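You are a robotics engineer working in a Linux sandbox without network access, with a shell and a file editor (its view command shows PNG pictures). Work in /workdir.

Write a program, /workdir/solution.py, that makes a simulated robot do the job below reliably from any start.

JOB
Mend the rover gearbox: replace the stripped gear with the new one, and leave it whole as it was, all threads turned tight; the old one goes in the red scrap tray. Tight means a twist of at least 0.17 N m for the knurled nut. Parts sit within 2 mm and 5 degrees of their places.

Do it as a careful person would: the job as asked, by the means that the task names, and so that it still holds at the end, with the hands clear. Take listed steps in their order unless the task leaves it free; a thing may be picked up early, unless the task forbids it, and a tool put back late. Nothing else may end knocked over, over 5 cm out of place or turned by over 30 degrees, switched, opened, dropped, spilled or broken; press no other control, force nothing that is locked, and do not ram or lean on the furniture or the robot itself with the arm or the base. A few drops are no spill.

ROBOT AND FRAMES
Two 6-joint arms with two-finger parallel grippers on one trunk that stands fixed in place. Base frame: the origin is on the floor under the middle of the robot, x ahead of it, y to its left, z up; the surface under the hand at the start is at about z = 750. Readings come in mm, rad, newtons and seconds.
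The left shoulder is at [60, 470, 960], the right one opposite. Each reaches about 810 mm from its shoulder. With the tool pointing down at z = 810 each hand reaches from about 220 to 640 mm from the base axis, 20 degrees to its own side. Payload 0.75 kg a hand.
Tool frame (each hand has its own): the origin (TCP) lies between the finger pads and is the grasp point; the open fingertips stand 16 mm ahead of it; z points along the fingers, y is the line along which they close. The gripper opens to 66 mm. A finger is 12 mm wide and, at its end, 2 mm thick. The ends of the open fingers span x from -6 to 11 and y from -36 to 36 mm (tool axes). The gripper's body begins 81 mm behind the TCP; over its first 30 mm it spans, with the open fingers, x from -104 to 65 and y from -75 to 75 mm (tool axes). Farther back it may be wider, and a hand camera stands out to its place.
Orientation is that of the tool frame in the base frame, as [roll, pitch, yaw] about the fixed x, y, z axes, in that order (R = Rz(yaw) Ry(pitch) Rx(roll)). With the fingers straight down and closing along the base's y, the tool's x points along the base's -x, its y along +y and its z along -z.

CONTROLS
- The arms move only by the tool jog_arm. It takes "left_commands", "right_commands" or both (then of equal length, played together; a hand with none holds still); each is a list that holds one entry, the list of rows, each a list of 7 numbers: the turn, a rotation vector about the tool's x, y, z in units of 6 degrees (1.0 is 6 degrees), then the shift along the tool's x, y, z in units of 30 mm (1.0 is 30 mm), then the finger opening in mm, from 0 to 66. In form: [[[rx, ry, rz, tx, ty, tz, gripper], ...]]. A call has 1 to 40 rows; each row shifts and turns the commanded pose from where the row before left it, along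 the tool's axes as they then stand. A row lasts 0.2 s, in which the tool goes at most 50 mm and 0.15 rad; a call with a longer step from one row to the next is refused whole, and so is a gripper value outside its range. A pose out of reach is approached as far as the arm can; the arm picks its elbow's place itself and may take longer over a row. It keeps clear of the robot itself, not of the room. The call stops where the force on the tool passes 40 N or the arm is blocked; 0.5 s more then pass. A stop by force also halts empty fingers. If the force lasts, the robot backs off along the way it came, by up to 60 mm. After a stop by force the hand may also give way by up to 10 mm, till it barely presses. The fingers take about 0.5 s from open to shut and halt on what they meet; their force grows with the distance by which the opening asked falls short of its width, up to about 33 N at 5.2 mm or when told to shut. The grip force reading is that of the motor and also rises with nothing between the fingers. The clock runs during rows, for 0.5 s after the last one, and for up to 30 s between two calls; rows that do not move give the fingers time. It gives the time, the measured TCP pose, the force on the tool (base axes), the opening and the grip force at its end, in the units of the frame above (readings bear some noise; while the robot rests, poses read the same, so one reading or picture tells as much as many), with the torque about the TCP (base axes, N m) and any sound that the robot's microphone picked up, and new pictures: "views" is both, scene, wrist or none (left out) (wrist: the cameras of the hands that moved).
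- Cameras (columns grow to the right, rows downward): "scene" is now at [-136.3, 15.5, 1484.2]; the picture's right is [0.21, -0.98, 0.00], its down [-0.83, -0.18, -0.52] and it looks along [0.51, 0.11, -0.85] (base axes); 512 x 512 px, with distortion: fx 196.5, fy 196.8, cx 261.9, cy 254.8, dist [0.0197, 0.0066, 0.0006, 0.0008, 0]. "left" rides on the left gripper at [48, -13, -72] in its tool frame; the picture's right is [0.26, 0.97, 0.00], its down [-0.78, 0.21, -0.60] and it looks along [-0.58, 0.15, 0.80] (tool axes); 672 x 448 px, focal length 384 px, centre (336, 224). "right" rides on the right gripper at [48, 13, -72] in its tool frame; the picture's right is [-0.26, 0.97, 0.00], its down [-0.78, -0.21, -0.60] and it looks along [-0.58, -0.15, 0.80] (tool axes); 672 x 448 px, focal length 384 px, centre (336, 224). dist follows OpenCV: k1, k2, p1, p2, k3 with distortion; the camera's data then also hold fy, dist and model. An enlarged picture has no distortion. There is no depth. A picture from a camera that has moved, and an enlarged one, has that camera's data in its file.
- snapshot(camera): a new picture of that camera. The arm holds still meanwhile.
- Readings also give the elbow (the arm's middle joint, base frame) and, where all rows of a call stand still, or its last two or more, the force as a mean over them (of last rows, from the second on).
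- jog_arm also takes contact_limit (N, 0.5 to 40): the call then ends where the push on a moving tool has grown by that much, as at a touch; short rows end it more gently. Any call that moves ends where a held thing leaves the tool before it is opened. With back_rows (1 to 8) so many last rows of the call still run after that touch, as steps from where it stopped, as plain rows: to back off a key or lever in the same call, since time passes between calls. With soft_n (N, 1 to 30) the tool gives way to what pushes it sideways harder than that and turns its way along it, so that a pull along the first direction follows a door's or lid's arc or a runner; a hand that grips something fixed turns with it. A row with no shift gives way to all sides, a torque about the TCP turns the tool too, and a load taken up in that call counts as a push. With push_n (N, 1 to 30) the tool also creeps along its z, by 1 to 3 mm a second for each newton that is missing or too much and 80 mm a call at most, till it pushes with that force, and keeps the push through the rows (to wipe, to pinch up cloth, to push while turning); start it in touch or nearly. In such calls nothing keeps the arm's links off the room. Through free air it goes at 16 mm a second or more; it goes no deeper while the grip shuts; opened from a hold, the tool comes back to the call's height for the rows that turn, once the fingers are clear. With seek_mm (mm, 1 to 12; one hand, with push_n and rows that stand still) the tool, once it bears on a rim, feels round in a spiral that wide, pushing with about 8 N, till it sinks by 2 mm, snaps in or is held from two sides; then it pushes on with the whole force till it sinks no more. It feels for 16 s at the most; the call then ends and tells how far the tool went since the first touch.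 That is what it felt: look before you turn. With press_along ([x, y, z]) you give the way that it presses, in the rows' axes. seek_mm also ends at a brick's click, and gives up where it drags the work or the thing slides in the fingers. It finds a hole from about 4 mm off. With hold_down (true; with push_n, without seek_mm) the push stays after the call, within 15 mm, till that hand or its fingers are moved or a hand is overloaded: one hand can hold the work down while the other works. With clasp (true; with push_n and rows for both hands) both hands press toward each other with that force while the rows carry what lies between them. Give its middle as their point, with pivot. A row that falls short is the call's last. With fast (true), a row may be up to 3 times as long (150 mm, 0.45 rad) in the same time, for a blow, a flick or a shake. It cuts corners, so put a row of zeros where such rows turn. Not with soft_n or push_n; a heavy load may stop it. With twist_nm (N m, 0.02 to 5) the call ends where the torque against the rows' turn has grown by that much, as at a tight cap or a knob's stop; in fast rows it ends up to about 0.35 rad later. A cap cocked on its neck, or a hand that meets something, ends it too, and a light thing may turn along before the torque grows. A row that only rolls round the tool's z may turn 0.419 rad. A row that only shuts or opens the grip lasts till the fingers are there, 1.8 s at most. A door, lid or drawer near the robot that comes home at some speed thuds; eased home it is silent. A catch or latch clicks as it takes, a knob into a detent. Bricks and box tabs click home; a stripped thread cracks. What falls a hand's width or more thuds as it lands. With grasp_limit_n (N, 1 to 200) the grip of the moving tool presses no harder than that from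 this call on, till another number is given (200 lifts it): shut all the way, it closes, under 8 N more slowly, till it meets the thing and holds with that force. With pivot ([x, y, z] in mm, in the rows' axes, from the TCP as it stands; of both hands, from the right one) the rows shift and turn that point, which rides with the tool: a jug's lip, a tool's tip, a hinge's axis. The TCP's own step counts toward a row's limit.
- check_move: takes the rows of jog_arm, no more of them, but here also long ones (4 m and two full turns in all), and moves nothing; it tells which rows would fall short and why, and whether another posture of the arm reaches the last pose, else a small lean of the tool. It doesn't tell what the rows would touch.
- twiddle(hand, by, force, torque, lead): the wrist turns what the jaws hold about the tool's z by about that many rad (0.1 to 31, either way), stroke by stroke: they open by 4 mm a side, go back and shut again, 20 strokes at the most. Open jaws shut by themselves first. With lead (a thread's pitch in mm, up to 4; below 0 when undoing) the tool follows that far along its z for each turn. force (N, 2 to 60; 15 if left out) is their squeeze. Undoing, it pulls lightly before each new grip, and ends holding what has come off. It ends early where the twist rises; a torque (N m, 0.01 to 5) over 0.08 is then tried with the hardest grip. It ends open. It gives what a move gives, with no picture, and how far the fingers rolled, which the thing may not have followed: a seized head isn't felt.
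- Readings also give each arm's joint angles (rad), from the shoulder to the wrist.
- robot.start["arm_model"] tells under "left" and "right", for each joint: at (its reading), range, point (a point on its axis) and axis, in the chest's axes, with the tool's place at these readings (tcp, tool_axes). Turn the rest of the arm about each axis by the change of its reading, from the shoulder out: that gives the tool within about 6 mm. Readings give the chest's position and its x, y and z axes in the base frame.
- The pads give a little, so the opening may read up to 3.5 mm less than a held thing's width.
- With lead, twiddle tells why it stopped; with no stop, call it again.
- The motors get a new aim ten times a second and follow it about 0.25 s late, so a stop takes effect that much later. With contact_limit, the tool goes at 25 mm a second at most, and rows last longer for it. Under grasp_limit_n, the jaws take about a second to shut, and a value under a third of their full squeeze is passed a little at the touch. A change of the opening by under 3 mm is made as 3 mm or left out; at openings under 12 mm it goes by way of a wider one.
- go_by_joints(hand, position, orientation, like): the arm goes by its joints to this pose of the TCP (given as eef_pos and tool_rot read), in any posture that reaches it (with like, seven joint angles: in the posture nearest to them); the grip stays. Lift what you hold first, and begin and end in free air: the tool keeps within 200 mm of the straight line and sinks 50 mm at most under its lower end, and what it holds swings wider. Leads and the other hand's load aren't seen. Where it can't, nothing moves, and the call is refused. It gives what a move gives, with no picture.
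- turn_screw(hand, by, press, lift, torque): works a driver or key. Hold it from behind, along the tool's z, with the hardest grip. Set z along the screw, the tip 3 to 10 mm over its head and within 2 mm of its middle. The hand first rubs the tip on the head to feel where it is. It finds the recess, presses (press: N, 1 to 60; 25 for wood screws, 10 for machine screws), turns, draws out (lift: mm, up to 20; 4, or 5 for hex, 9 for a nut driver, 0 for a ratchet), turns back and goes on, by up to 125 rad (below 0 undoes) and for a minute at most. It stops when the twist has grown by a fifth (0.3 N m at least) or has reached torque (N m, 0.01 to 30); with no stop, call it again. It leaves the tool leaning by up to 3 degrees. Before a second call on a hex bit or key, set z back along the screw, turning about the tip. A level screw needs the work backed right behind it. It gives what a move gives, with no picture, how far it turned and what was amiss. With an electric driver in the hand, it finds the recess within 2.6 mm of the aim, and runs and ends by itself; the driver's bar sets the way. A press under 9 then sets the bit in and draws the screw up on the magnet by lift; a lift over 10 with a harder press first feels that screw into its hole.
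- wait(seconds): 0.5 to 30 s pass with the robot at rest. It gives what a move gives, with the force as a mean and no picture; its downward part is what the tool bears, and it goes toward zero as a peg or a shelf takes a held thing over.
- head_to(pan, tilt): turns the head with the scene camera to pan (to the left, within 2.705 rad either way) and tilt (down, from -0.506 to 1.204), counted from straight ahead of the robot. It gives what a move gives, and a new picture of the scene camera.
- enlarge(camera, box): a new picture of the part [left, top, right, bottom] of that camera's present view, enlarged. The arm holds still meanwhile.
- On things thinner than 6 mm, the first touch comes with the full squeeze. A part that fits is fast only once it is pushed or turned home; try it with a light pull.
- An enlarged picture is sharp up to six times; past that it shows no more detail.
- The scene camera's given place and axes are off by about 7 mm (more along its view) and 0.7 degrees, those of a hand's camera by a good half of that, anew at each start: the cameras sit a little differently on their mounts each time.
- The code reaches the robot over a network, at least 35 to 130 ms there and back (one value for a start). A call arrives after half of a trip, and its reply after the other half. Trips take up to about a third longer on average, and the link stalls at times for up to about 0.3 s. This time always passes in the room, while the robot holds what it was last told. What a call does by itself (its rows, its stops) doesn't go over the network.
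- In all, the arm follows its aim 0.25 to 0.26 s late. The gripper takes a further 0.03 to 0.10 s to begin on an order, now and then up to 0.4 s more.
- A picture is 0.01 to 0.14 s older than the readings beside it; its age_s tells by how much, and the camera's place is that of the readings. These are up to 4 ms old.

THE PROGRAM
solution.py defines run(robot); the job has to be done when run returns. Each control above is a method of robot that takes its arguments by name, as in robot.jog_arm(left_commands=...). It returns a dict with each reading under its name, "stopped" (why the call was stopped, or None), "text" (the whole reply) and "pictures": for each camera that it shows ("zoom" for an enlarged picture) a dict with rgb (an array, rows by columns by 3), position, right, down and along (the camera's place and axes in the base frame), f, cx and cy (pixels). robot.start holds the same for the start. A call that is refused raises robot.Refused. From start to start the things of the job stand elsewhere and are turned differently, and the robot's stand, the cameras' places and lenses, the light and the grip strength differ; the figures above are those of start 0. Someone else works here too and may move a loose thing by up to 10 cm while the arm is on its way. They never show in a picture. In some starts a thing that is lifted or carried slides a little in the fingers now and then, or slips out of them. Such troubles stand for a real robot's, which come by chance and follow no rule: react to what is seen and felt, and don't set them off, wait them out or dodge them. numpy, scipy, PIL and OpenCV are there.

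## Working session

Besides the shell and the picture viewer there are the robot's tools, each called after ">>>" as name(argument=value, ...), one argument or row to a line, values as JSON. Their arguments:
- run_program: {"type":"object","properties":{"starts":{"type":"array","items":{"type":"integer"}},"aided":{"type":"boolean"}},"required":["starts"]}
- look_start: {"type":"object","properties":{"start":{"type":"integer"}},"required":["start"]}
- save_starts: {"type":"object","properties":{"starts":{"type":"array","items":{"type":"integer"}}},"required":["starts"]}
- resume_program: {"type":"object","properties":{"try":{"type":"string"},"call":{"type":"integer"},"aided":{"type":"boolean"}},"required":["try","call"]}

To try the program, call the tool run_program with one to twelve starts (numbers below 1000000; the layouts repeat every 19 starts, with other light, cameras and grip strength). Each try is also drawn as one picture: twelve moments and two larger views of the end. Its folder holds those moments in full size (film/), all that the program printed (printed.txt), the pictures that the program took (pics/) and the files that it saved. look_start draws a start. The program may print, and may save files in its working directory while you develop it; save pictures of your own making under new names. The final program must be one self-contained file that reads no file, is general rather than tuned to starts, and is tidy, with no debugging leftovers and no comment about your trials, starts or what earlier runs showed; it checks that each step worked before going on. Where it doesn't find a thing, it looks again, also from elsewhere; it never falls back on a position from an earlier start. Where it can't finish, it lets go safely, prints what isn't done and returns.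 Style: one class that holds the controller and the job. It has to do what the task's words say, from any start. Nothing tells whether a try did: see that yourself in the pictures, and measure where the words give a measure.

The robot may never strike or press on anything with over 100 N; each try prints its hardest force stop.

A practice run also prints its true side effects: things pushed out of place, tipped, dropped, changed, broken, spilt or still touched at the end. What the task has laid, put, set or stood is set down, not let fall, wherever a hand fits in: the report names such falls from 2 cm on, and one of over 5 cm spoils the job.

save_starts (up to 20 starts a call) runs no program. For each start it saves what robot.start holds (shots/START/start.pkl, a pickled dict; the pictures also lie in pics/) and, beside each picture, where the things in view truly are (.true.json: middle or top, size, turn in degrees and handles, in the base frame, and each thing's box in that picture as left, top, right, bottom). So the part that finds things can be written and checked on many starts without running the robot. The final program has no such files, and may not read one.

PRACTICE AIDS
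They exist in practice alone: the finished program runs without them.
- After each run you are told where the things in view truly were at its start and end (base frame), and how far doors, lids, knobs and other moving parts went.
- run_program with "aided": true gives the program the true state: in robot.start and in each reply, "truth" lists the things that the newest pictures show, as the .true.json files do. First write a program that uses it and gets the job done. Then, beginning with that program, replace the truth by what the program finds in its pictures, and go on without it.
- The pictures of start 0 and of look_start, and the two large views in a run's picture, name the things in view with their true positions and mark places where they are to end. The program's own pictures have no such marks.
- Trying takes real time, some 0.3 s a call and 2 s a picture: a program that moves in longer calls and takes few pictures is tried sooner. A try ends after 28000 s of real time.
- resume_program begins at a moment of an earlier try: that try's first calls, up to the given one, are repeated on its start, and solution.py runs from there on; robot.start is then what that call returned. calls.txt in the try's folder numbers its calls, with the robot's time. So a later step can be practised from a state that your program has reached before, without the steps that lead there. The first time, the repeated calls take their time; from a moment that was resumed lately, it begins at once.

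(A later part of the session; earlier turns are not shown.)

```bash
cd /workdir; head -1 runs/014_start7/log.txt; sed -n '/## .* unscrew/,/CHECK snug_l/p' runs/014_start7/log.txt | cut -c1-175 | sed 's/ lag \[.*//; s/\] \[[-0-9., ]*\] tilt/] tilt/; s/, (\[0.0, -72.*//' | grep -v "^## .* approach\|-> approach\|sight" | tail -n +8
```

```text
start 7 /workdir/runs/014_start7
      truth [([0.0, 72.0, 99.0], -90.0, 0)
20   jog6 l [-0.7, 71.4, 123.9] miss [-1.0, -0.8, 1.8] tilt [0.4, -0.0] yaw -37.7 gap 40.0 F [0.3, -0.7, 1.6] 0.04
21   jog6 l [0.4, 71.9, 120.9] miss [0.1, -0.3, -1.2] tilt [0.3, -0.0] yaw -37.7 gap 40.0 F [0.2, -1.2, 1.0] 0.05
22   jog10 l [0.7, 73.4, 118.7] miss [0.7, 1.0, -3.2] tilt [0.1, 0.3] yaw 149.7 gap 35.0 F [-0.2, -0.4, -0.1] 0.05
23   jog17 l [0.4, 72.0, 119.8] miss [0.3, -0.4, -2.2] tilt [0.2, 0.1] yaw 126.2 gap 23.7 F [0.1, -0.5, 5.2] -0.07
24   jog17 l [-0.8, 72.4, 118.7] miss [-0.9, -0.0, -3.2] tilt [-0.2, 0.2] yaw 149.4 gap 34.7 F [-0.6, 0.9, 1.5] 0.04
25   jog17 l [-0.4, 72.2, 118.8] miss [-0.6, -0.3, -3.2] tilt [-0.1, 0.1] yaw 126.4 gap 23.7 F [-0.6, 0.2, 2.8] -0.09
26   jog17 l [-0.1, 72.8, 118.7] miss [-0.1, 0.3, -3.2] tilt [0.0, 0.3] yaw 149.7 gap 34.5 F [-2.4, 2.2, 0.6] 0.03
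27   jog17 l [-0.7, 73.2, 119.1] miss [-0.9, 0.8, -3.0] tilt [-0.4, 0.2] yaw 126.5 gap 23.2 F [-3.5, 1.3, 4.6] -0.08
28   jog17 l [0.2, 72.4, 119.1] miss [0.1, -0.0, -2.9] tilt [-0.2, 0.1] yaw 149.3 gap 35.2 F [-0.7, 0.4, 0.1] 0.06
29   jog17 l [-0.3, 72.1, 119.7] miss [-0.4, -0.4, -2.3] tilt [-0.2, 0.2] yaw 126.7 gap 23.5 F [-1.1, 1.7, 5.6] -0.08
30   jog17 l [0.2, 72.1, 119.6] miss [0.1, -0.3, -2.3] tilt [-0.0, 0.2] yaw 149.6 gap 34.5 F [-0.4, 0.7, 0.1] 0.07
31   jog17 l [0.4, 71.5, 120.5] miss [0.3, -0.9, -1.5] tilt [-0.0, 0.1] yaw 126.5 gap 23.7 F [0.9, 0.2, 1.7] -0.03
32   jog17 l [-0.6, 72.7, 120.2] miss [-0.7, 0.3, -1.8] tilt [-0.3, 0.4] yaw 149.6 gap 34.7 F [-2.4, 1.7, -0.5] 0.03
33   jog17 l [-0.1, 73.2, 121.1] miss [-0.2, 0.7, -0.9] tilt [-0.4, 0.4] yaw 126.4 gap 23.7 F [-2.0, 2.8, 6.2] -0.07
34   jog17 l [1.1, 73.1, 121.0] miss [1.1, 0.7, -0.9] tilt [-0.1, 0.4] yaw 149.8 gap 34.7 F [-0.6, 0.2, 0.2] 0.08
35   jog17 l [0.6, 71.4, 121.6] miss [0.5, -1.1, -0.4] tilt [-0.1, 0.1] yaw 126.4 gap 23.2 F [-0.8, 1.4, -0.7] -0.03
## 35 lift ['left', '', '']
36   jog5 l [1.0, 71.1, 132.2] miss [-3.8, 2.9, -17.4] tilt [0.1, -0.0] yaw 126.1 gap 23.2 F [0.6, -0.2, -2.3] 0.05
##   -> lift 10.537822535182272
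## 36 lift ['left', '']
37   jog4 l [1.4, 70.8, 144.7] miss [-3.4, 2.6, -18.5] tilt [0.1, 0.1] yaw 126.1 gap 23.2 F [-0.1, -0.4, -1.4] 0.06
##   -> lift 12.551039957333614
38   jog8 l [3.1, 70.4, 148.0] miss [-2.0, 2.5, -15.3] tilt [0.7, -0.2] yaw -41.5 gap 23.2 F [1.5, -1.4, -1.7] 0.04
39  hold left nut OK 26 0.66 grip point [-0.22, -0.01, 7.64] moved [0.59, -0.13, -0.31] tilt [-0.3, -0.1] turned [-0.0, 0.2, 0.0]
      truth [([3.0, 71.0, 132.0], -58.0, 1)
CHECK held_l call 39 t 93.6
## screw_on left nut
40   jog29 l [-0.3, 72.7, 147.0] miss [-0.4, 0.9, 0.7] tilt [-0.0, 0.2] yaw 122.6 gap 23.2 F [1.1, -0.2, 1.8] -0.06
41  hold left nut OK 22 0.55 grip point [-0.04, -0.1, 6.93] moved [0.19, -0.09, -0.71] tilt [0.4, -0.1] turned [-0.0, -0.7, 0.0]
      truth [([0.0, 73.0, 131.0], 106.0, 1)
42   jog5 l [-0.3, 72.1, 127.3] miss [-0.2, 0.2, 0.7] tilt [0.8, -0.5] yaw 122.8 gap 23.2 F [0.4, -1.0, 0.2] -0.03
43  hold left nut OK 29 0.72 grip point [-0.01, -0.1, 7.0] moved [0.02, 0.0, 0.07] tilt [0.2, -0.1] turned [-0.0, 0.2, -0.0]
      truth [([0.0, 72.0, 112.0], 107.0, 0)
44   jog6 l [0.8, 71.8, 126.0] miss [0.9, -0.2, 0.3] tilt [0.6, -0.2] yaw 122.8 gap 23.2 F [-1.5, 0.9, 0.5] 0.04
45   jog6 l [-0.8, 71.7, 126.0] miss [-0.7, -0.2, 0.3] tilt [0.6, -0.2] yaw 122.8 gap 23.2 F [-0.2, -1.3, 1.2] 0.04
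46   jog6 l [-0.7, 71.7, 125.5] miss [-0.6, -0.2, -0.2] tilt [0.5, -0.1] yaw 122.8 gap 23.2 F [-1.3, 0.9, 1.0] 0.02
47   jog6 l [0.2, 72.3, 125.6] miss [0.3, 0.3, -0.1] tilt [0.6, -0.2] yaw 123.0 gap 23.2 F [0.7, -0.3, 0.6] 0.07
48   jog6 l [0.3, 72.2, 125.7] miss [0.4, 0.3, 0.0] tilt [0.7, -0.3] yaw 123.0 gap 23.2 F [0.9, 0.1, 0.8] 0.0
CHECK over_l call 48 t 111.2
## 48 lower ['left', [-0.1, 72.0, 120.7], '']
49   jog2 l [-0.1, 72.5, 120.5] miss [0.0, 0.5, -1.2] tilt [0.6, -0.2] yaw 123.0 gap 23.2 F [0.9, -0.1, 4.3] -0.01
50   jog2 l [0.2, 72.2, 120.5] miss [0.3, 0.3, 1.8] tilt [0.7, -0.3] yaw 123.0 gap 23.2 F [-0.8, 0.1, 7.0] 0.0
##   -> lower -0.208556939944188
51  hold left nut OK 28 0.7 grip point [-0.05, -0.11, 7.05] moved [-0.04, -0.01, 0.04] tilt [0.3, -0.2] turned [-0.0, -0.1, -0.0]
      truth [([0.0, 72.0, 105.0], 107.0, 0)
   nut at [0.23, 72.3, 104.96] tilt [-0.4, 0.1]
52   jog4 l [-0.2, 72.1, 120.4] miss [-0.1, 0.2, 1.5] tilt [0.6, -0.3] yaw 73.4 gap 23.2 F [-0.2, 0.9, 8.7] 0.06
53   jog5 l [-0.1, 71.5, 120.5] miss [-0.3, -0.1, 1.5] tilt [0.6, -0.5] yaw 16.1 gap 23.2 F [-2.7, 3.2, 6.3] 0.09
54   jog5 l [0.1, 71.6, 120.5] miss [-0.1, 0.2, 1.5] tilt [0.7, -0.5] yaw -41.1 gap 23.2 F [-1.4, 1.6, 3.5] 0.06
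55  hold left nut OK 30 0.75 grip point [-0.26, 0.01, 7.17] moved [-0.21, 0.12, 0.12] tilt [-0.7, -0.1] turned [0.0, 1.0, -0.0]
      truth [([0.0, 72.0, 104.0], -57.0, 0)
   nut at [0.35, 71.62, 104.72] tilt [-0.2, -0.1]
56   jog5 l [0.3, 72.7, 120.2] miss [0.5, 1.0, 1.5] tilt [0.6, -0.4] yaw -98.7 gap 23.2 F [-1.4, 1.6, 4.6] 0.06
57   jog5 l [0.2, 72.7, 119.4] miss [0.6, 0.9, 0.8] tilt [0.5, -0.3] yaw -155.8 gap 23.2 F [-4.0, 2.3, 4.2] 0.04
58   jog4 l [-0.1, 72.6, 119.4] miss [0.4, 0.6, 0.8] tilt [0.4, -0.4] yaw 149.8 gap 23.2 F [-2.7, 1.4, 3.3] 0.04
59  hold left nut OK 30 0.74 grip point [-0.16, 0.01, 6.94] moved [0.11, -0.0, -0.23] tilt [0.3, -0.1] turned [0.0, -1.0, 0.0]
      truth [([0.0, 72.0, 104.0], 134.0, 0)
   nut at [-0.2, 72.4, 103.93] tilt [-0.1, 0.3]
CHECK started_l call 59 t 122.7
60   jog10 l [0.2, 73.4, 115.7] miss [0.0, 1.8, -3.2] tilt [0.5, -0.2] yaw -42.7 gap 35.2 F [0.6, -0.7, 0.1] -0.01
61  fit left nut OK 39 0.79 [0.4, 72.2, 104.0] yaw 0.0 tilt [0.1, 0.1] from [0.0, 72.0, 103.9]
      truth [([0.0, 72.0, 104.0], 134.0, 0)
62   jog8 l [0.1, 76.0, 114.9] miss [0.5, 4.1, -3.7] tilt [0.1, 0.0] yaw 126.7 gap 35.2 F [0.0, -0.7, 2.3] -0.08
63   jog17 l [-2.0, 72.6, 114.9] miss [-1.5, 0.8, -3.7] tilt [0.1, -0.1] yaw 149.6 gap 23.2 F [-0.5, -0.1, 1.1] 0.17
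64   jog10 l [-1.9, 72.3, 115.8] miss [-2.0, 0.8, -3.1] tilt [0.1, 0.1] yaw -42.8 gap 35.2 F [-1.5, 1.4, 0.4] -0.02
65  fit left nut OK 40 0.8 [0.3, 71.9, 102.8] yaw 0.0 tilt [0.1, -0.1] from [0.4, 72.2, 103.1]
      truth [([0.0, 72.0, 103.0], 164.0, 0)
66   jog8 l [-2.6, 71.9, 115.9] miss [-2.2, -0.0, -2.8] tilt [-0.1, 0.1] yaw 126.1 gap 35.2 F [-4.2, 2.6, 1.0] -0.04
67   jog17 l [-1.5, 72.6, 115.4] miss [-1.0, 0.8, -3.2] tilt [-0.0, 0.1] yaw 149.6 gap 23.5 F [-1.2, 0.2, 1.9] 0.09
68   jog10 l [-1.4, 72.7, 116.9] miss [-1.5, 1.2, -2.1] tilt [-0.2, 0.2] yaw -42.8 gap 35.4 F [-1.9, 1.8, -0.1] -0.08
69  fit left nut OK 42 0.83 [0.0, 71.7, 102.3] yaw -0.0 tilt [-0.1, -0.1] from [0.3, 71.9, 101.9]
      truth [([0.0, 72.0, 102.0], -171.0, 0)
70   jog8 l [-0.4, 71.9, 117.4] miss [0.0, 0.0, -1.3] tilt [0.1, 0.0] yaw 126.5 gap 35.4 F [-0.6, 1.6, 0.9] 0.0
71   jog17 l [-1.7, 72.3, 115.8] miss [-1.2, 0.5, -2.8] tilt [-0.3, 0.2] yaw 149.0 gap 23.7 F [-2.1, 1.5, -0.1] 0.01
72   jog10 l [0.3, 71.4, 119.3] miss [0.2, -0.1, 0.3] tilt [-0.1, 0.1] yaw -43.1 gap 34.7 F [-1.4, 1.6, -0.9] -0.03
73  fit left nut OK 40 0.81 [-0.0, 71.5, 101.3] yaw -0.0 tilt [-0.2, -0.1] from [0.0, 71.7, 101.4]
      truth [([0.0, 72.0, 101.0], -148.0, 0)
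74   jog8 l [1.0, 72.7, 119.0] miss [1.4, 0.7, 0.3] tilt [0.0, 0.3] yaw 126.4 gap 34.7 F [-1.8, 2.2, -0.2] -0.05
75   jog17 l [0.1, 71.9, 118.4] miss [0.6, 0.1, -0.2] tilt [-0.0, 0.3] yaw 149.6 gap 23.7 F [-0.8, -0.6, 0.6] 0.06
76   jog10 l [0.7, 71.3, 118.7] miss [0.5, -0.4, -0.2] tilt [0.1, -0.0] yaw -42.9 gap 34.7 F [0.3, -0.8, 1.5] -0.05
77  fit left nut OK 39 0.78 [-0.1, 71.8, 100.6] yaw -0.0 tilt [-0.1, -0.0] from [-0.0, 71.5, 100.4]
      truth [([0.0, 72.0, 100.0], -125.0, 0)
78   jog8 l [-0.1, 71.2, 118.4] miss [0.3, -0.7, -0.2] tilt [-0.1, 0.1] yaw 126.1 gap 34.7 F [0.3, -0.3, 0.2] -0.04
CHECK near_l call 78 t 166.0
79   jog2 l [0.3, 70.7, 119.0] miss [0.7, -1.2, 0.3] tilt [-0.0, -0.1] yaw 126.4 gap 23.7 F [-0.9, 1.1, 0.7] -0.02
80   jog3 l [0.3, 70.7, 119.0] miss [0.7, -1.2, 0.3] tilt [-0.0, -0.1] yaw 126.4 gap 23.7 F [-1.6, 0.9, -0.4] -0.03
81   jog2 l [0.3, 70.9, 119.1] miss [0.5, -1.1, 0.3] tilt [-0.0, -0.0] yaw 99.2 gap 23.7 F [-2.3, 0.0, -0.3] 0.08
82   jog2 l [0.0, 71.3, 118.1] miss [0.0, -0.7, -0.7] tilt [-0.2, 0.1] yaw 71.1 gap 23.7 F [-3.3, 1.0, 0.0] 0.0
83   jog2 l [-1.0, 70.9, 118.2] miss [-1.2, -1.0, -0.7] tilt [-0.3, 0.2] yaw 42.7 gap 23.7 F [0.4, -0.3, 2.2] 0.07
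84   jog2 l [-0.5, 71.7, 118.3] miss [-0.7, -0.1, -0.7] tilt [-0.4, 0.2] yaw 15.1 gap 23.7 F [-2.8, 1.6, 2.1] 0.06
85   jog2 l [-0.9, 72.7, 117.7] miss [-1.2, 1.0, -1.3] tilt [-0.4, 0.4] yaw -13.4 gap 23.7 F [-3.3, 2.1, 2.4] 0.06
86   jog2 l [-0.7, 72.9, 117.7] miss [-1.0, 1.3, -1.2] tilt [-0.4, 0.5] yaw -41.5 gap 23.7 F [-0.7, 0.1, 3.1] 0.06
87   jog2 l [-0.4, 72.9, 117.6] miss [-0.4, 1.3, -1.2] tilt [-0.3, 0.5] yaw -69.5 gap 23.7 F [0.2, 1.1, 1.2] 0.09
88   jog2 l [0.2, 73.6, 117.5] miss [0.4, 2.0, -1.2] tilt [-0.3, 0.5] yaw -97.6 gap 23.7 F [-1.3, 0.3, 0.7] 0.12
89   jog2 l [0.4, 72.8, 117.4] miss [0.8, 1.2, -1.3] tilt [-0.2, 0.3] yaw -126.1 gap 23.7 F [-0.2, -0.2, -0.7] 0.09
90   jog2 l [0.6, 72.6, 117.4] miss [1.1, 1.0, -1.3] tilt [-0.1, 0.3] yaw -154.1 gap 23.7 F [-1.8, 1.7, -0.7] 0.07
91   jog2 l [0.8, 72.0, 117.9] miss [1.3, 0.3, -0.7] tilt [-0.1, 0.1] yaw 177.5 gap 23.7 F [1.4, -0.7, -0.3] 0.05
92   jog2 l [0.8, 71.7, 117.9] miss [1.3, -0.1, -0.7] tilt [-0.1, 0.0] yaw 149.8 gap 23.7 F [0.8, -0.3, -0.1] 0.03
93   jog10 l [0.4, 72.8, 117.7] miss [0.2, 1.2, -1.3] tilt [-0.2, 0.2] yaw -43.0 gap 34.7 F [-1.6, 1.3, -0.9] -0.04
94  fit left nut OK 41 0.81 [0.5, 72.1, 99.7] yaw -0.0 tilt [0.0, -0.1] from [-0.1, 71.8, 99.7]
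      truth [([0.0, 72.0, 99.0], -102.0, 0)
95   jog8 l [0.5, 72.6, 117.4] miss [0.9, 0.7, -1.3] tilt [-0.2, 0.2] yaw 126.3 gap 34.7 F [0.1, -0.5, -0.6] -0.05
CHECK near_l call 95 t 185.8
96   jog2 l [0.1, 72.1, 117.4] miss [0.5, 0.2, -1.3] tilt [-0.1, 0.3] yaw 126.8 gap 23.7 F [1.3, -1.4, 0.3] 0.02
97   jog3 l [0.2, 72.0, 117.4] miss [0.6, 0.0, -1.3] tilt [-0.0, 0.3] yaw 126.8 gap 23.7 F [0.8, -1.2, -0.7] 0.05
98   jog2 l [-0.3, 72.1, 116.9] miss [-0.1, 0.1, -1.8] tilt [-0.2, 0.3] yaw 99.0 gap 23.7 F [-0.3, -0.5, -0.4] 0.06
99   jog2 l [-0.5, 71.9, 117.0] miss [-0.5, -0.1, -1.8] tilt [-0.3, 0.2] yaw 70.9 gap 23.7 F [0.5, -0.7, 0.5] 0.08
100   jog2 l [-0.3, 71.8, 117.1] miss [-0.5, -0.1, -1.8] tilt [-0.2, 0.2] yaw 42.8 gap 23.7 F [0.9, -0.2, 1.7] 0.05
101   jog2 l [-0.2, 71.8, 117.1] miss [-0.5, -0.1, -1.8] tilt [-0.2, 0.1] yaw 14.9 gap 23.7 F [-0.8, -0.5, 0.6] 0.05
102   jog2 l [-0.2, 71.7, 117.1] miss [-0.5, -0.1, -1.8] tilt [-0.2, 0.1] yaw -13.5 gap 23.7 F [0.7, -0.2, 0.4] 0.07
103   jog2 l [-1.6, 73.8, 116.5] miss [-1.8, 2.2, -2.4] tilt [-0.7, 0.5] yaw -41.6 gap 24.4 F [-3.3, 1.5, 0.2] 0.13
104   jog2 l [-0.7, 73.5, 117.0] miss [-0.7, 1.9, -1.8] tilt [-0.5, 0.4] yaw -69.6 gap 24.2 F [-2.8, 1.2, -1.8] 0.16
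      truth [([0.0, 72.0, 99.0], 106.0, 0)
106   jog5 l [0.3, 73.1, 117.1] miss [0.1, 1.3, -1.8] tilt [-0.2, 0.3] yaw 14.3 gap 35.2 F [-2.2, 1.3, 0.1] -0.04
107   jog2 l [0.5, 72.4, 117.1] miss [0.3, 0.6, -1.8] tilt [-0.2, 0.1] yaw 14.9 gap 23.7 F [0.2, 0.5, -1.0] -0.06
CHECK snug_l call 107 t 200.2
## 160 unscrew ['left', 'right nut']
161   jog7 l [-0.9, -67.5, 148.5] miss [-0.2, 3.8, -5.6] tilt [3.8, -3.9] yaw -48.5 gap 39.6 F [-4.8, 6.0, -0.4] -0.05
162  fit right nut OK 38 0.76 [0.2, -72.2, 98.9] yaw 0.0 tilt [-0.0, -0.0] from [0.0, -72.0, 99.2]
      truth [([0.0, 72.0, 99.0], 90.0, 0)
163   jog6 l [-2.6, -70.4, 119.1] miss [-2.3, 1.3, -5.8] tilt [2.4, -2.3] yaw -48.5 gap 39.6 F [-4.3, 5.6, -0.3] -0.05
164   jog6 l [-0.1, -72.6, 126.9] miss [0.2, -0.9, 2.0] tilt [2.8, -2.8] yaw -48.6 gap 39.6 F [-1.1, -0.3, 0.5] 0.02
165  fit right nut OK 34 0.68 [0.4, -72.4, 98.9] yaw 0.0 tilt [-0.0, -0.0] from [0.2, -72.2, 98.9]
      truth [([0.0, 72.0, 99.0], 90.0, 0)
166   jog6 l [0.4, -72.3, 120.8] miss [0.4, -0.5, -1.1] tilt [2.6, -2.7] yaw -48.5 gap 39.6 F [-4.2, 4.2, -0.4] 0.01
167   jog10 l [0.8, -72.3, 115.0] miss [1.1, -0.6, -6.7] tilt [2.5, -2.5] yaw 138.3 gap 34.5 F [2.5, -2.6, 1.3] 0.03
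168   jog17 l [-0.0, -72.8, 115.6] miss [0.3, -1.2, -6.1] tilt [2.5, -2.4] yaw 115.1 gap 23.2 F [4.2, -4.7, 4.0] -0.04
169   jog17 l [-0.3, -72.9, 122.5] miss [0.0, -1.2, 0.8] tilt [2.7, -2.7] yaw 137.9 gap 35.2 F [-4.6, 4.9, -1.1] 0.04
170   jog17 l [-0.0, -72.8, 122.2] miss [0.3, -1.2, 0.5] tilt [2.8, -2.7] yaw 115.2 gap 23.2 F [0.8, -0.8, 3.0] -0.04
171   jog17 l [-0.7, -70.6, 114.9] miss [-0.3, 1.0, -6.8] tilt [2.4, -2.3] yaw 138.4 gap 35.2 F [-0.7, -0.2, 0.6] 0.06
172   jog17 l [0.1, -71.4, 115.6] miss [0.4, 0.2, -6.2] tilt [2.4, -2.4] yaw 114.9 gap 23.2 F [3.5, -4.5, 4.5] -0.05
173   jog17 l [-1.0, -71.8, 117.9] miss [-0.7, -0.1, -3.8] tilt [2.4, -2.2] yaw 137.9 gap 35.2 F [-3.1, 3.4, 0.2] 0.04
174   jog17 l [0.3, -72.5, 120.4] miss [0.6, -0.9, -1.3] tilt [2.8, -2.5] yaw 114.7 gap 23.2 F [3.6, -3.1, 4.6] -0.06
175   jog17 l [0.8, -72.0, 119.2] miss [1.1, -0.3, -2.5] tilt [2.5, -2.4] yaw 137.8 gap 35.2 F [2.0, -2.2, 0.5] 0.05
176   jog17 l [-0.2, -72.6, 116.8] miss [0.1, -1.0, -4.9] tilt [2.5, -2.4] yaw 114.8 gap 23.2 F [4.6, -5.8, 3.4] -0.04
177   jog17 l [-0.4, -70.1, 114.3] miss [0.0, 1.5, -7.4] tilt [2.3, -2.0] yaw 138.4 gap 35.2 F [3.6, -4.3, 1.3] 0.03
178   jog17 l [-0.1, -70.9, 116.1] miss [0.2, 0.7, -5.6] tilt [2.3, -2.1] yaw 115.0 gap 23.2 F [2.5, -2.3, 0.7] -0.07
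179   jog17 l [-1.2, -71.7, 123.0] miss [-0.8, -0.0, 1.3] tilt [2.4, -2.2] yaw 137.9 gap 35.2 F [-2.9, 4.2, 0.2] 0.05
180   jog17 l [0.1, -71.5, 127.2] miss [0.5, 0.1, 5.5] tilt [2.5, -2.5] yaw 114.9 gap 23.2 F [-3.7, 3.4, 0.5] -0.06
## 180 lift ['left', '', '']
181   jog5 l [0.2, -73.5, 140.9] miss [-1.8, 0.2, -16.7] tilt [3.4, -3.2] yaw 114.6 gap 23.2 F [-1.0, 0.7, -1.6] 0.03
##   -> lift 13.634699887343459
## 181 lift ['left', '']
182   jog4 l [2.7, -75.0, 157.8] miss [0.9, 0.3, -16.5] tilt [4.9, -4.6] yaw 114.7 gap 23.2 F [4.4, -5.8, -0.5] 0.0
##   -> lift 16.903578708077248
183   jog8 l [2.5, -74.4, 158.5] miss [0.4, 1.1, -16.0] tilt [5.0, -4.7] yaw -52.5 gap 23.2 F [5.2, -6.5, -0.7] 0.02
184  hold right nut OK 23 0.57 grip point [-1.33, 0.21, 14.33] moved [-0.91, -0.41, 0.82] tilt [2.8, -1.2] turned [0.0, 0.5, 0.0]
      truth [([0.0, 72.0, 99.0], 90.0, 0), ([4.0, -76.0, 136.0], -100.0, 9)]
CHECK held_r call 184 t 305.3
## screw_on right nut
185   jog29 l [1.5, -73.3, 156.1] miss [1.9, -1.4, 3.0] tilt [4.7, -4.4] yaw 111.7 gap 23.2 F [0.9, -0.4, 1.4] -0.02
186  hold right nut OK 21 0.52 grip point [-1.45, 0.2, 14.5] moved [-0.12, -0.0, 0.17] tilt [2.7, -1.2] turned [0.0, 0.1, 0.0]
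      truth [([0.0, 72.0, 99.0], 90.0, 0), ([2.0, -72.0, 132.0], 65.0, 6)]
187   jog6 l [1.3, -72.1, 136.0] miss [1.6, 0.1, 1.8] tilt [3.6, -2.9] yaw 112.1 gap 23.2 F [-0.9, 0.7, 0.2] -0.06
188   jog6 l [-1.0, -72.8, 130.0] miss [-0.7, -0.6, -4.3] tilt [3.2, -2.6] yaw 112.0 gap 23.2 F [-4.6, 4.5, -0.8] 0.0
189   jog6 l [-0.1, -72.5, 137.2] miss [0.2, -0.3, 2.9] tilt [3.5, -3.2] yaw 112.1 gap 23.2 F [1.2, -0.9, 0.6] -0.02
190   jog6 l [-0.2, -72.5, 133.3] miss [0.1, -0.3, -1.0] tilt [3.4, -3.1] yaw 112.2 gap 23.2 F [-1.3, 0.6, -0.2] 0.04
191  hold right nut OK 24 0.59 grip point [-1.53, 0.2, 14.54] moved [-0.08, -0.0, 0.04] tilt [2.6, -1.1] turned [0.1, 0.1, 0.0]
      truth [([0.0, 72.0, 99.0], 90.0, 0), ([0.0, -73.0, 110.0], 65.0, 5)]
192   jog6 l [-0.3, -72.5, 133.3] miss [0.1, -0.3, 0.0] tilt [3.8, -3.3] yaw 112.2 gap 23.2 F [2.1, -2.0, 0.3] 0.03
CHECK over_r call 192 t 321.7
## 192 lower ['left', [-0.3, -72.2, 128.3], '']
193   jog2 l [-0.6, -72.7, 128.5] miss [-0.3, -0.4, -0.8] tilt [3.6, -3.3] yaw 112.2 gap 23.2 F [3.6, -5.1, 6.7] 0.0
194   jog2 l [-0.4, -72.1, 127.9] miss [-0.0, 0.1, 1.6] tilt [3.6, -3.3] yaw 112.2 gap 23.2 F [2.5, -3.0, 7.3] 0.0
##   -> lower -0.4183125811816808
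195  hold right nut OK 27 0.68 grip point [-1.33, -0.05, 14.81] moved [0.2, -0.25, 0.27] tilt [3.0, -1.2] turned [-0.0, -0.4, 0.0]
      truth [([0.0, 72.0, 99.0], 90.0, 0)
   nut at [0.36, -71.99, 104.84] tilt [-1.5, 1.0]
196   jog4 l [-1.4, -72.3, 128.4] miss [-1.4, 0.2, 1.8] tilt [3.2, -3.2] yaw 62.2 gap 23.5 F [-6.7, 5.5, 1.3] 0.08
197   jog5 l [-1.5, -71.5, 127.6] miss [-1.8, 1.2, 1.1] tilt [3.4, -3.3] yaw 4.7 gap 23.5 F [0.9, -1.2, 9.2] 0.11
198   jog5 l [-0.5, -70.6, 127.2] miss [-0.8, 2.2, 0.8] tilt [3.3, -3.1] yaw -52.3 gap 23.2 F [0.6, -0.6, 9.1] 0.08
199  hold right nut OK 18 0.44 grip point [-2.67, 0.33, 15.39] moved [-1.34, 0.38, 0.58] tilt [1.1, -1.1] turned [0.0, 2.0, -0.0]
      truth [([0.0, 72.0, 99.0], 90.0, 0)
   nut at [2.67, -73.84, 103.5] tilt [-4.8, 3.3]
200   jog5 l [-0.0, -69.9, 125.6] miss [0.2, 2.9, -0.7] tilt [3.2, -3.0] yaw -109.5 gap 23.5 F [-1.8, 2.3, 3.6] 0.05
201   jog5 l [0.7, -70.8, 125.8] miss [1.2, 1.8, -0.6] tilt [3.4, -3.3] yaw -167.3 gap 23.5 F [-0.4, -0.7, 2.4] 0.05
202   jog4 l [-0.0, -71.9, 125.7] miss [0.4, 0.6, -0.8] tilt [3.3, -3.2] yaw 138.5 gap 23.2 F [-3.4, 4.6, -1.0] 0.08
203  hold right nut OK 25 0.62 grip point [-1.39, 0.09, 13.03] moved [1.29, -0.24, -2.36] tilt [4.0, -1.2] turned [-0.0, -2.9, 0.0]
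      truth [([0.0, 72.0, 99.0], 90.0, 0)
   nut at [-0.33, -72.03, 104.25] tilt [0.4, 1.5]
CHECK started_r call 203 t 333.1
204   jog10 l [-0.2, -71.3, 121.2] miss [-0.2, 1.6, -5.1] tilt [3.1, -3.0] yaw -53.7 gap 35.2 F [1.6, -0.6, -0.3] -0.05
205  fit right nut OK 37 0.74 [-0.2, -72.3, 103.9] yaw 0.0 tilt [-0.2, -0.2] from [0.0, -72.0, 104.3]
      truth [([0.0, 72.0, 99.0], 90.0, 0)
206   jog8 l [1.9, -68.4, 125.4] miss [2.2, 4.0, -1.2] tilt [3.3, -2.9] yaw 115.9 gap 35.2 F [-4.8, 6.1, 0.0] -0.03
207   jog17 l [-0.7, -71.7, 123.4] miss [-0.4, 0.8, -3.3] tilt [3.2, -3.2] yaw 138.6 gap 23.2 F [-2.1, 2.8, -1.6] 0.05
208   jog10 l [0.6, -71.6, 123.9] miss [0.5, 1.3, -2.4] tilt [3.4, -3.1] yaw -53.5 gap 35.2 F [2.2, -2.3, -0.3] -0.06
209  fit right nut OK 38 0.75 [0.2, -72.3, 103.0] yaw 0.0 tilt [-0.3, -0.1] from [-0.2, -72.3, 103.0]
      truth [([0.0, 72.0, 99.0], 90.0, 0)
210   jog8 l [0.7, -69.2, 121.8] miss [1.0, 3.2, -4.8] tilt [3.2, -2.6] yaw 115.5 gap 35.2 F [-3.1, 3.4, -1.5] -0.03
211   jog17 l [-0.9, -70.9, 122.2] miss [-0.5, 1.6, -4.5] tilt [3.0, -2.8] yaw 138.7 gap 23.2 F [1.7, -1.3, 1.8] 0.06
212   jog10 l [1.1, -69.8, 117.9] miss [1.0, 3.1, -8.4] tilt [3.3, -2.8] yaw -53.3 gap 35.2 F [3.3, -3.6, 0.2] -0.05
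213  fit right nut OK 36 0.71 [0.2, -72.4, 102.3] yaw 0.0 tilt [-0.3, -0.1] from [0.2, -72.3, 102.1]
      truth [([0.0, 72.0, 99.0], 90.0, 0)
214   jog8 l [0.7, -66.6, 116.9] miss [1.0, 5.8, -9.7] tilt [3.0, -2.3] yaw 115.7 gap 35.2 F [-2.2, 1.6, -0.4] 0.0
215   jog17 l [-2.6, -70.5, 117.6] miss [-2.3, 2.0, -9.1] tilt [2.8, -2.5] yaw 138.6 gap 23.2 F [0.0, 1.1, -0.6] 0.08
216   jog10 l [-0.2, -71.9, 123.0] miss [-0.3, 1.0, -3.3] tilt [3.4, -3.0] yaw -53.5 gap 35.2 F [1.8, -1.1, 0.5] -0.06
217  fit right nut OK 36 0.71 [0.1, -72.6, 101.1] yaw 0.0 tilt [-0.3, -0.0] from [0.2, -72.4, 101.4]
      truth [([0.0, 72.0, 99.0], 90.0, 0)
218   jog8 l [-2.2, -70.2, 116.6] miss [-1.9, 2.2, -10.0] tilt [2.9, -2.5] yaw 115.6 gap 35.2 F [-0.3, 0.5, -1.5] -0.05
219   jog17 l [-1.9, -70.7, 118.5] miss [-1.5, 1.8, -8.2] tilt [2.8, -2.4] yaw 138.4 gap 23.2 F [-5.1, 5.8, -0.6] 0.03
220   jog10 l [0.2, -69.3, 116.6] miss [0.1, 3.6, -9.7] tilt [3.0, -2.7] yaw -53.4 gap 35.2 F [-1.5, 2.5, -0.7] -0.05
221  fit right nut OK 36 0.72 [0.7, -72.2, 100.6] yaw 0.0 tilt [-0.2, 0.1] from [0.1, -72.6, 100.2]
      truth [([0.0, 72.0, 99.0], 90.0, 0)
222   jog8 l [0.4, -69.0, 116.7] miss [0.7, 3.4, -9.9] tilt [3.2, -2.6] yaw 115.8 gap 35.2 F [-1.6, 0.9, -0.5] -0.06
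CHECK near_r call 222 t 376.7
223   jog2 l [-1.6, -71.0, 117.0] miss [-1.2, 1.4, -9.6] tilt [3.1, -2.7] yaw 116.0 gap 24.4 F [-3.3, 4.6, -0.5] -0.08
224   jog3 l [-1.3, -71.3, 117.0] miss [-1.0, 1.1, -9.6] tilt [3.1, -2.8] yaw 116.0 gap 24.4 F [3.4, -6.3, 2.5] 0.01
225   jog2 l [-0.6, -70.2, 118.1] miss [-0.3, 2.2, -8.4] tilt [3.1, -2.7] yaw 88.8 gap 24.2 F [-3.8, 3.1, 0.1] 0.04
226   jog2 l [-0.5, -70.2, 117.4] miss [-0.3, 2.2, -9.0] tilt [3.0, -2.5] yaw 60.6 gap 24.2 F [-3.7, 5.2, -0.1] 0.07
227   jog2 l [0.3, -70.5, 117.7] miss [0.4, 2.0, -8.7] tilt [3.3, -2.7] yaw 32.4 gap 24.4 F [3.3, -4.0, 0.8] 0.06
228   jog2 l [0.5, -71.4, 117.9] miss [0.5, 1.3, -8.4] tilt [3.3, -2.9] yaw 3.9 gap 24.2 F [2.3, -1.9, -0.8] 0.06
229   jog2 l [0.2, -71.7, 117.6] miss [0.1, 1.2, -8.7] tilt [3.2, -3.1] yaw -24.4 gap 23.9 F [0.4, 0.5, 0.2] 0.02
230   jog2 l [-0.6, -72.1, 118.5] miss [-0.7, 0.8, -7.8] tilt [3.2, -2.9] yaw -52.6 gap 24.2 F [-3.1, 1.9, 0.5] 0.04
231   jog2 l [-0.8, -72.0, 118.8] miss [-0.9, 1.0, -7.5] tilt [3.3, -3.1] yaw -80.4 gap 23.9 F [5.8, -6.2, 3.1] 0.06
232   jog2 l [-0.6, -71.7, 118.9] miss [-0.6, 1.3, -7.5] tilt [3.4, -3.0] yaw -108.8 gap 24.2 F [3.9, -5.2, 4.4] 0.03
233   jog2 l [-0.8, -71.5, 117.8] miss [-0.6, 1.3, -8.7] tilt [3.2, -2.8] yaw -137.0 gap 24.2 F [4.0, -5.2, 3.9] 0.08
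234   jog2 l [-0.8, -71.5, 118.2] miss [-0.5, 1.2, -8.4] tilt [3.2, -2.7] yaw -165.0 gap 24.2 F [1.9, -2.3, -0.1] 0.09
235   jog2 l [-0.7, -71.5, 119.2] miss [-0.4, 1.1, -7.5] tilt [3.3, -2.8] yaw 166.6 gap 23.9 F [0.5, -0.9, -0.6] 0.05
236   jog2 l [-0.7, -71.4, 118.9] miss [-0.4, 1.1, -7.8] tilt [3.2, -2.7] yaw 138.5 gap 23.7 F [0.1, 0.2, -1.1] 0.05
237   jog10 l [-0.7, -72.9, 120.6] miss [-0.8, 0.1, -5.7] tilt [3.2, -2.9] yaw -53.7 gap 34.7 F [-1.7, 2.2, -0.3] -0.03
238  fit right nut OK 36 0.71 [0.3, -72.5, 98.9] yaw 0.0 tilt [-0.2, -0.0] from [0.7, -72.2, 99.7]
      truth [([0.0, 72.0, 99.0], 90.0, 0)
239   jog8 l [-0.3, -71.8, 123.7] miss [0.1, 0.7, -3.0] tilt [3.3, -2.7] yaw 115.4 gap 34.7 F [-3.6, 5.0, 0.0] -0.04
CHECK near_r call 239 t 396.5
240   jog2 l [-0.2, -72.4, 121.0] miss [0.1, 0.0, -5.6] tilt [3.2, -2.8] yaw 116.1 gap 24.4 F [1.8, -0.2, -0.1] -0.06
241   jog3 l [-0.2, -72.4, 121.0] miss [0.1, 0.0, -5.6] tilt [3.2, -2.8] yaw 116.1 gap 24.4 F [1.0, -1.0, -0.2] -0.03
242   jog2 l [-0.7, -72.1, 120.6] miss [-0.4, 0.3, -5.9] tilt [3.2, -2.6] yaw 88.5 gap 24.6 F [3.6, -4.4, 4.6] 0.08
243   jog2 l [-1.0, -71.7, 120.2] miss [-0.8, 0.7, -6.3] tilt [3.1, -2.6] yaw 60.3 gap 24.4 F [-0.5, 0.3, 0.3] 0.1
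244   jog2 l [-1.3, -71.9, 120.6] miss [-1.3, 0.7, -5.7] tilt [2.9, -2.5] yaw 32.1 gap 24.4 F [2.2, -0.4, 1.0] 0.07
245   jog2 l [-0.9, -71.8, 120.9] miss [-1.0, 0.9, -5.4] tilt [3.1, -2.5] yaw 3.9 gap 23.9 F [0.6, -2.8, 5.4] 0.06
246   jog2 l [-0.7, -71.2, 119.9] miss [-0.8, 1.6, -6.4] tilt [3.0, -2.5] yaw -24.3 gap 23.7 F [0.5, -0.7, 3.8] 0.07
247   jog2 l [-0.7, -71.3, 120.0] miss [-0.8, 1.7, -6.4] tilt [2.9, -2.4] yaw -52.5 gap 23.7 F [1.6, -0.9, 3.5] 0.05
248   jog2 l [-1.1, -70.9, 120.3] miss [-1.1, 2.0, -6.1] tilt [2.9, -2.4] yaw -80.3 gap 24.4 F [-5.4, 6.7, 0.9] 0.15
249   jog2 l [0.3, -69.0, 120.0] miss [0.4, 4.0, -6.4] tilt [2.7, -2.2] yaw -108.7 gap 24.4 F [-4.5, 5.9, -0.3] 0.09
250   jog2 l [-2.0, -72.8, 120.2] miss [-1.8, 0.1, -6.3] tilt [3.0, -2.5] yaw -137.2 gap 24.8 F [-5.0, 5.2, -0.4] 0.09
251   jog2 l [-1.9, -72.0, 118.5] miss [-1.6, 0.7, -8.1] tilt [3.0, -2.3] yaw -165.0 gap 24.6 F [4.1, -3.1, 4.1] 0.12
252   jog2 l [-2.3, -71.5, 119.1] miss [-2.0, 1.2, -7.6] tilt [3.0, -2.2] yaw 166.3 gap 24.2 F [-0.7, 0.2, 0.7] 0.14
253   jog2 l [-0.7, -71.7, 119.2] miss [-0.3, 0.8, -7.5] tilt [3.1, -2.4] yaw 138.5 gap 24.2 F [-2.8, 5.1, -0.5] 0.05
254   jog10 l [-0.3, -71.8, 118.8] miss [-0.4, 1.1, -7.5] tilt [3.2, -2.7] yaw -53.5 gap 35.0 F [-0.3, 2.5, -0.4] -0.02
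255  fit right nut OK 35 0.7 [0.2, -72.7, 98.4] yaw 0.0 tilt [-0.5, -0.0] from [0.3, -72.5, 98.0]
      truth [([0.0, 72.0, 99.0], 90.0, 0)
256   jog8 l [0.9, -71.8, 122.5] miss [1.2, 0.6, -4.1] tilt [3.3, -2.9] yaw 115.5 gap 35.0 F [-1.2, 1.3, 0.1] -0.04
CHECK near_r call 256 t 417.2
257   jog2 l [-1.3, -71.2, 118.5] miss [-1.0, 1.3, -8.1] tilt [2.8, -2.4] yaw 115.7 gap 24.6 F [-4.9, 6.6, -3.3] -0.03
258   jog3 l [-1.1, -71.4, 119.1] miss [-0.7, 1.0, -7.5] tilt [2.9, -2.5] yaw 115.8 gap 24.6 F [-5.1, 6.4, -4.2] -0.02
259   jog2 l [-1.2, -74.6, 117.4] miss [-0.9, -2.2, -9.1] tilt [3.2, -3.0] yaw 88.5 gap 24.6 F [3.0, -3.6, -3.1] 0.14
260   jog2 l [-2.9, -74.7, 118.7] miss [-2.7, -2.3, -7.7] tilt [3.1, -2.9] yaw 59.7 gap 24.4 F [-3.0, 2.1, -4.6] 0.04
261   jog2 l [-9.2, -76.9, 118.2] miss [-9.2, -4.4, -8.2] tilt [2.4, -2.5] yaw 30.8 gap 20.9 F [-7.4, 5.3, -0.8] 0.08
262   jog2 l [-13.3, -72.6, 114.8] miss [-13.3, 0.1, -11.5] tilt [1.6, -1.5] yaw 2.9 gap 16.6 F [-9.4, 8.6, 0.1] 0.14
263   jog2 l [-16.0, -68.8, 115.3] miss [-16.1, 4.0, -11.1] tilt [0.6, -0.3] yaw -24.7 gap 15.4 F [-12.5, 11.1, 8.5] 0.36
      truth [([0.0, 72.0, 99.0], 90.0, 0)
265   jog3 l [-3.5, -73.8, 121.9] miss [-3.1, -0.9, -4.5] tilt [3.1, -2.8] yaw 3.1 gap 35.0 F [0.1, -1.0, -0.3] -0.04
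266   jog2 l [-3.0, -72.0, 121.8] miss [-2.6, 0.9, -4.6] tilt [3.0, -2.5] yaw 3.5 gap 23.7 F [-2.5, 2.5, 1.9] -0.01
CHECK snug_r call 266 t 430.8
267   jog1 l [-3.0, -72.0, 121.8] miss [-2.6, 0.9, -4.6] tilt [3.0, -2.5] yaw 3.3 gap 23.7 F [-0.6, 0.6, 2.9] 0.3
      roll -0.986 cmd -0.97 twist 0.3
268   jog1 l [-3.5, -72.0, 121.2] miss [-3.1, 0.9, -5.2] tilt [2.9, -2.5] yaw 1.5 gap 23.7 F [-6.3, 6.7, 0.7] 0.36
      roll -0.955 cmd -0.94 twist 0.36
      truth [([0.0, 72.0, 99.0], 90.0, 0)
270   jog2 l [-1.9, -73.0, 124.3] miss [-2.0, -0.4, -2.4] tilt [3.3, -2.9] yaw 0.8 gap 39.8 F [-4.7, 4.9, -0.6] 0.04
## 270 lift ['left', '']
271   jog6 l [-1.3, -72.3, 153.9] miss [-1.1, 2.5, -18.7] tilt [4.2, -3.6] yaw 0.3 gap 39.8 F [0.2, -0.9, -1.1] 0.03
##   -> lift 29.573653979963865
```

```bash
cd /workdir; sed -n '/CHECK snug_l/,/## 160/p' runs/014_start7/log.txt | grep -E "roll|truth|jog1" | awk '/jog1/{p=$4 $5 $6; for(i=1;i<=NF;i++) if($i=="gap") g=$(i+1)} /roll/{printf "%s/%s:%s ", $2,$4,$6} /truth/{print p, g, $5}'; grep -i "sound\|crack" runs/014_start*/trace.txt | sort | uniq -c | head; echo; sed -n '/CHECK over_r/,$p' runs/014_start2/log.txt | cut -c1-175 | sed 's/ lag \[.*//; s/\] \[[-0-9., ]*\] tilt/] tilt/' | grep -v "sight" | head -24
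```

```text
-0.981/-0.97:0.24 -0.948/-0.94:0.24 -0.916/-0.91:0.3 -0.887/-0.88:0.24 [0.4,72.2,117.1] 23.7 103.0,
-0.855/-0.85:0.23 -0.826/-0.82:0.18 -0.796/-0.79:0.16 -0.766/-0.76:0.1 [0.4,72.2,117.1] 23.5 103.0,
-0.738/-0.73:0.22 -0.7/-0.7:0.17 -0.682/-0.67:0.29 -0.651/-0.64:0.33 [0.4,72.2,117.1] 23.2 101.0,
-0.623/-0.61:0.37 -0.597/-0.58:0.39 -0.569/-0.55:0.38 -0.529/-0.52:0.38 [0.2,72.6,117.6] 23.2 96.0,
-0.506/-0.49:0.46 -0.478/-0.46:0.42 -0.445/-0.43:0.45 -0.415/-0.4:0.42 [-0.0,72.5,117.6] 23.2 92.0,
-0.38/-0.37:0.43 -0.353/-0.34:0.39 -0.321/-0.31:0.4 -0.29/-0.28:0.27 [-1.6,72.8,117.6] 23.7 92.0,
-0.265/-0.25:0.41 -0.227/-0.22:0.22 -0.201/-0.19:0.18 -0.169/-0.16:0.22 [-2.4,73.3,118.3] 23.2 91.0,
-0.134/-0.13:0.24 -0.106/-0.1:0.27 -0.08/-0.07:0.33 -0.047/-0.04:0.34 [-2.8,74.8,117.8] 23.0 91.0,
-0.016/-0.01:0.36 0.014/0.02:0.34 0.038/0.05:0.35 0.061/0.08:0.45 [-3.6,75.4,117.8] 23.0 90.0,
0.103/0.11:0.21 0.127/0.14:0.35 0.166/0.17:0.16 0.192/0.2:0.27 [-3.1,76.7,117.2] 22.5 90.0,
[-3.1,76.7,117.2] 22.5 90.0,

CHECK over_r call 62 t 139.0
## 62 lower ['right', [-0.9, -72.3, 116.0], '']
63   jog2 r [-0.7, -71.5, 117.9] miss [0.2, 0.7, 0.2] tilt [5.0, 3.1] yaw -152.5 gap 23.2 F [-0.1, -0.6, 1.2] -0.07
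64   jog2 r [0.4, -72.1, 115.9] miss [1.4, 0.2, 1.9] tilt [5.1, 3.1] yaw -152.6 gap 23.2 F [1.6, 2.1, 9.1] -0.01
##   -> lower -0.13644073632737275
65  hold right nut OK 18 0.55 grip point [-1.3, -0.3, 2.93] moved [-2.03, -0.49, 0.53] tilt [2.5, -0.5] turned [-0.1, 3.0, -0.0]
      truth [([0.0, 72.0, 99.0], -90.0, 0), ([0.0, -72.0, 105.0], 69.0, 7)]
   nut at [-0.38, -72.16, 104.35] tilt [-3.1, -1.5]
66   jog4 r [0.4, -72.9, 115.7] miss [1.5, -0.6, 1.5] tilt [5.2, 3.1] yaw 161.9 gap 23.2 F [-1.4, -0.8, 8.1] 0.06
67   jog5 r [-0.3, -73.9, 115.5] miss [0.7, -1.5, 1.4] tilt [5.0, 2.9] yaw 104.4 gap 23.0 F [-4.8, -5.1, 4.2] 0.12
68   jog5 r [-4.9, -77.2, 115.1] miss [-4.1, -4.7, 1.2] tilt [4.2, 1.8] yaw 47.1 gap 22.5 F [-3.5, -2.8, 11.3] 0.06
69  hold right nut OK 20 0.78 grip point [-6.12, -0.3, 2.89] moved [-4.82, -0.0, -0.05] tilt [-5.0, -0.6] turned [-0.1, 7.6, -0.0]
      truth [([0.0, 72.0, 99.0], -90.0, 0), ([0.0, -72.0, 105.0], -66.0, 0)]
   nut at [-0.12, -72.65, 104.79] tilt [-0.4, 1.4]
70   jog5 r [-2.8, -73.3, 114.2] miss [-2.1, -0.9, 0.1] tilt [4.6, 2.6] yaw -9.4 gap 25.5 F [-2.2, -2.0, 7.1] 0.47
71 jog_arm STOPPED stopped in row 5 (right hand): the held thing left the tool; the commanded pose is now the measured one
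71   jog5 r [16.1, -92.0, 114.5] miss [0.0, 0.0, 0.0] tilt [5.4, 2.0] yaw -69.3 gap 0.0 F [-0.9, 0.3, 1.0] 0.03
Traceback (most recent call last):
  File "solution.py", line 1233, in run
    a = j.nut_arm(nut); j.unscrew(a, nut); j.check('held_' + nut.name[0]); screw_on(j, a, nut is j.nuts[0])
                                                                           ~~~~~~~~^^^^^^^^^^^^^^^^^^^^^^^^
  File "solution.py", line 1188, in screw_on
    for roll in (1, 2, STROKE): j.jog(arm, j.roll_rows(arm, roll, .25))
                                ~~~~~^^^^^^^^^^^^^^^^^^^^^^^^^^^^^^^^^^
```

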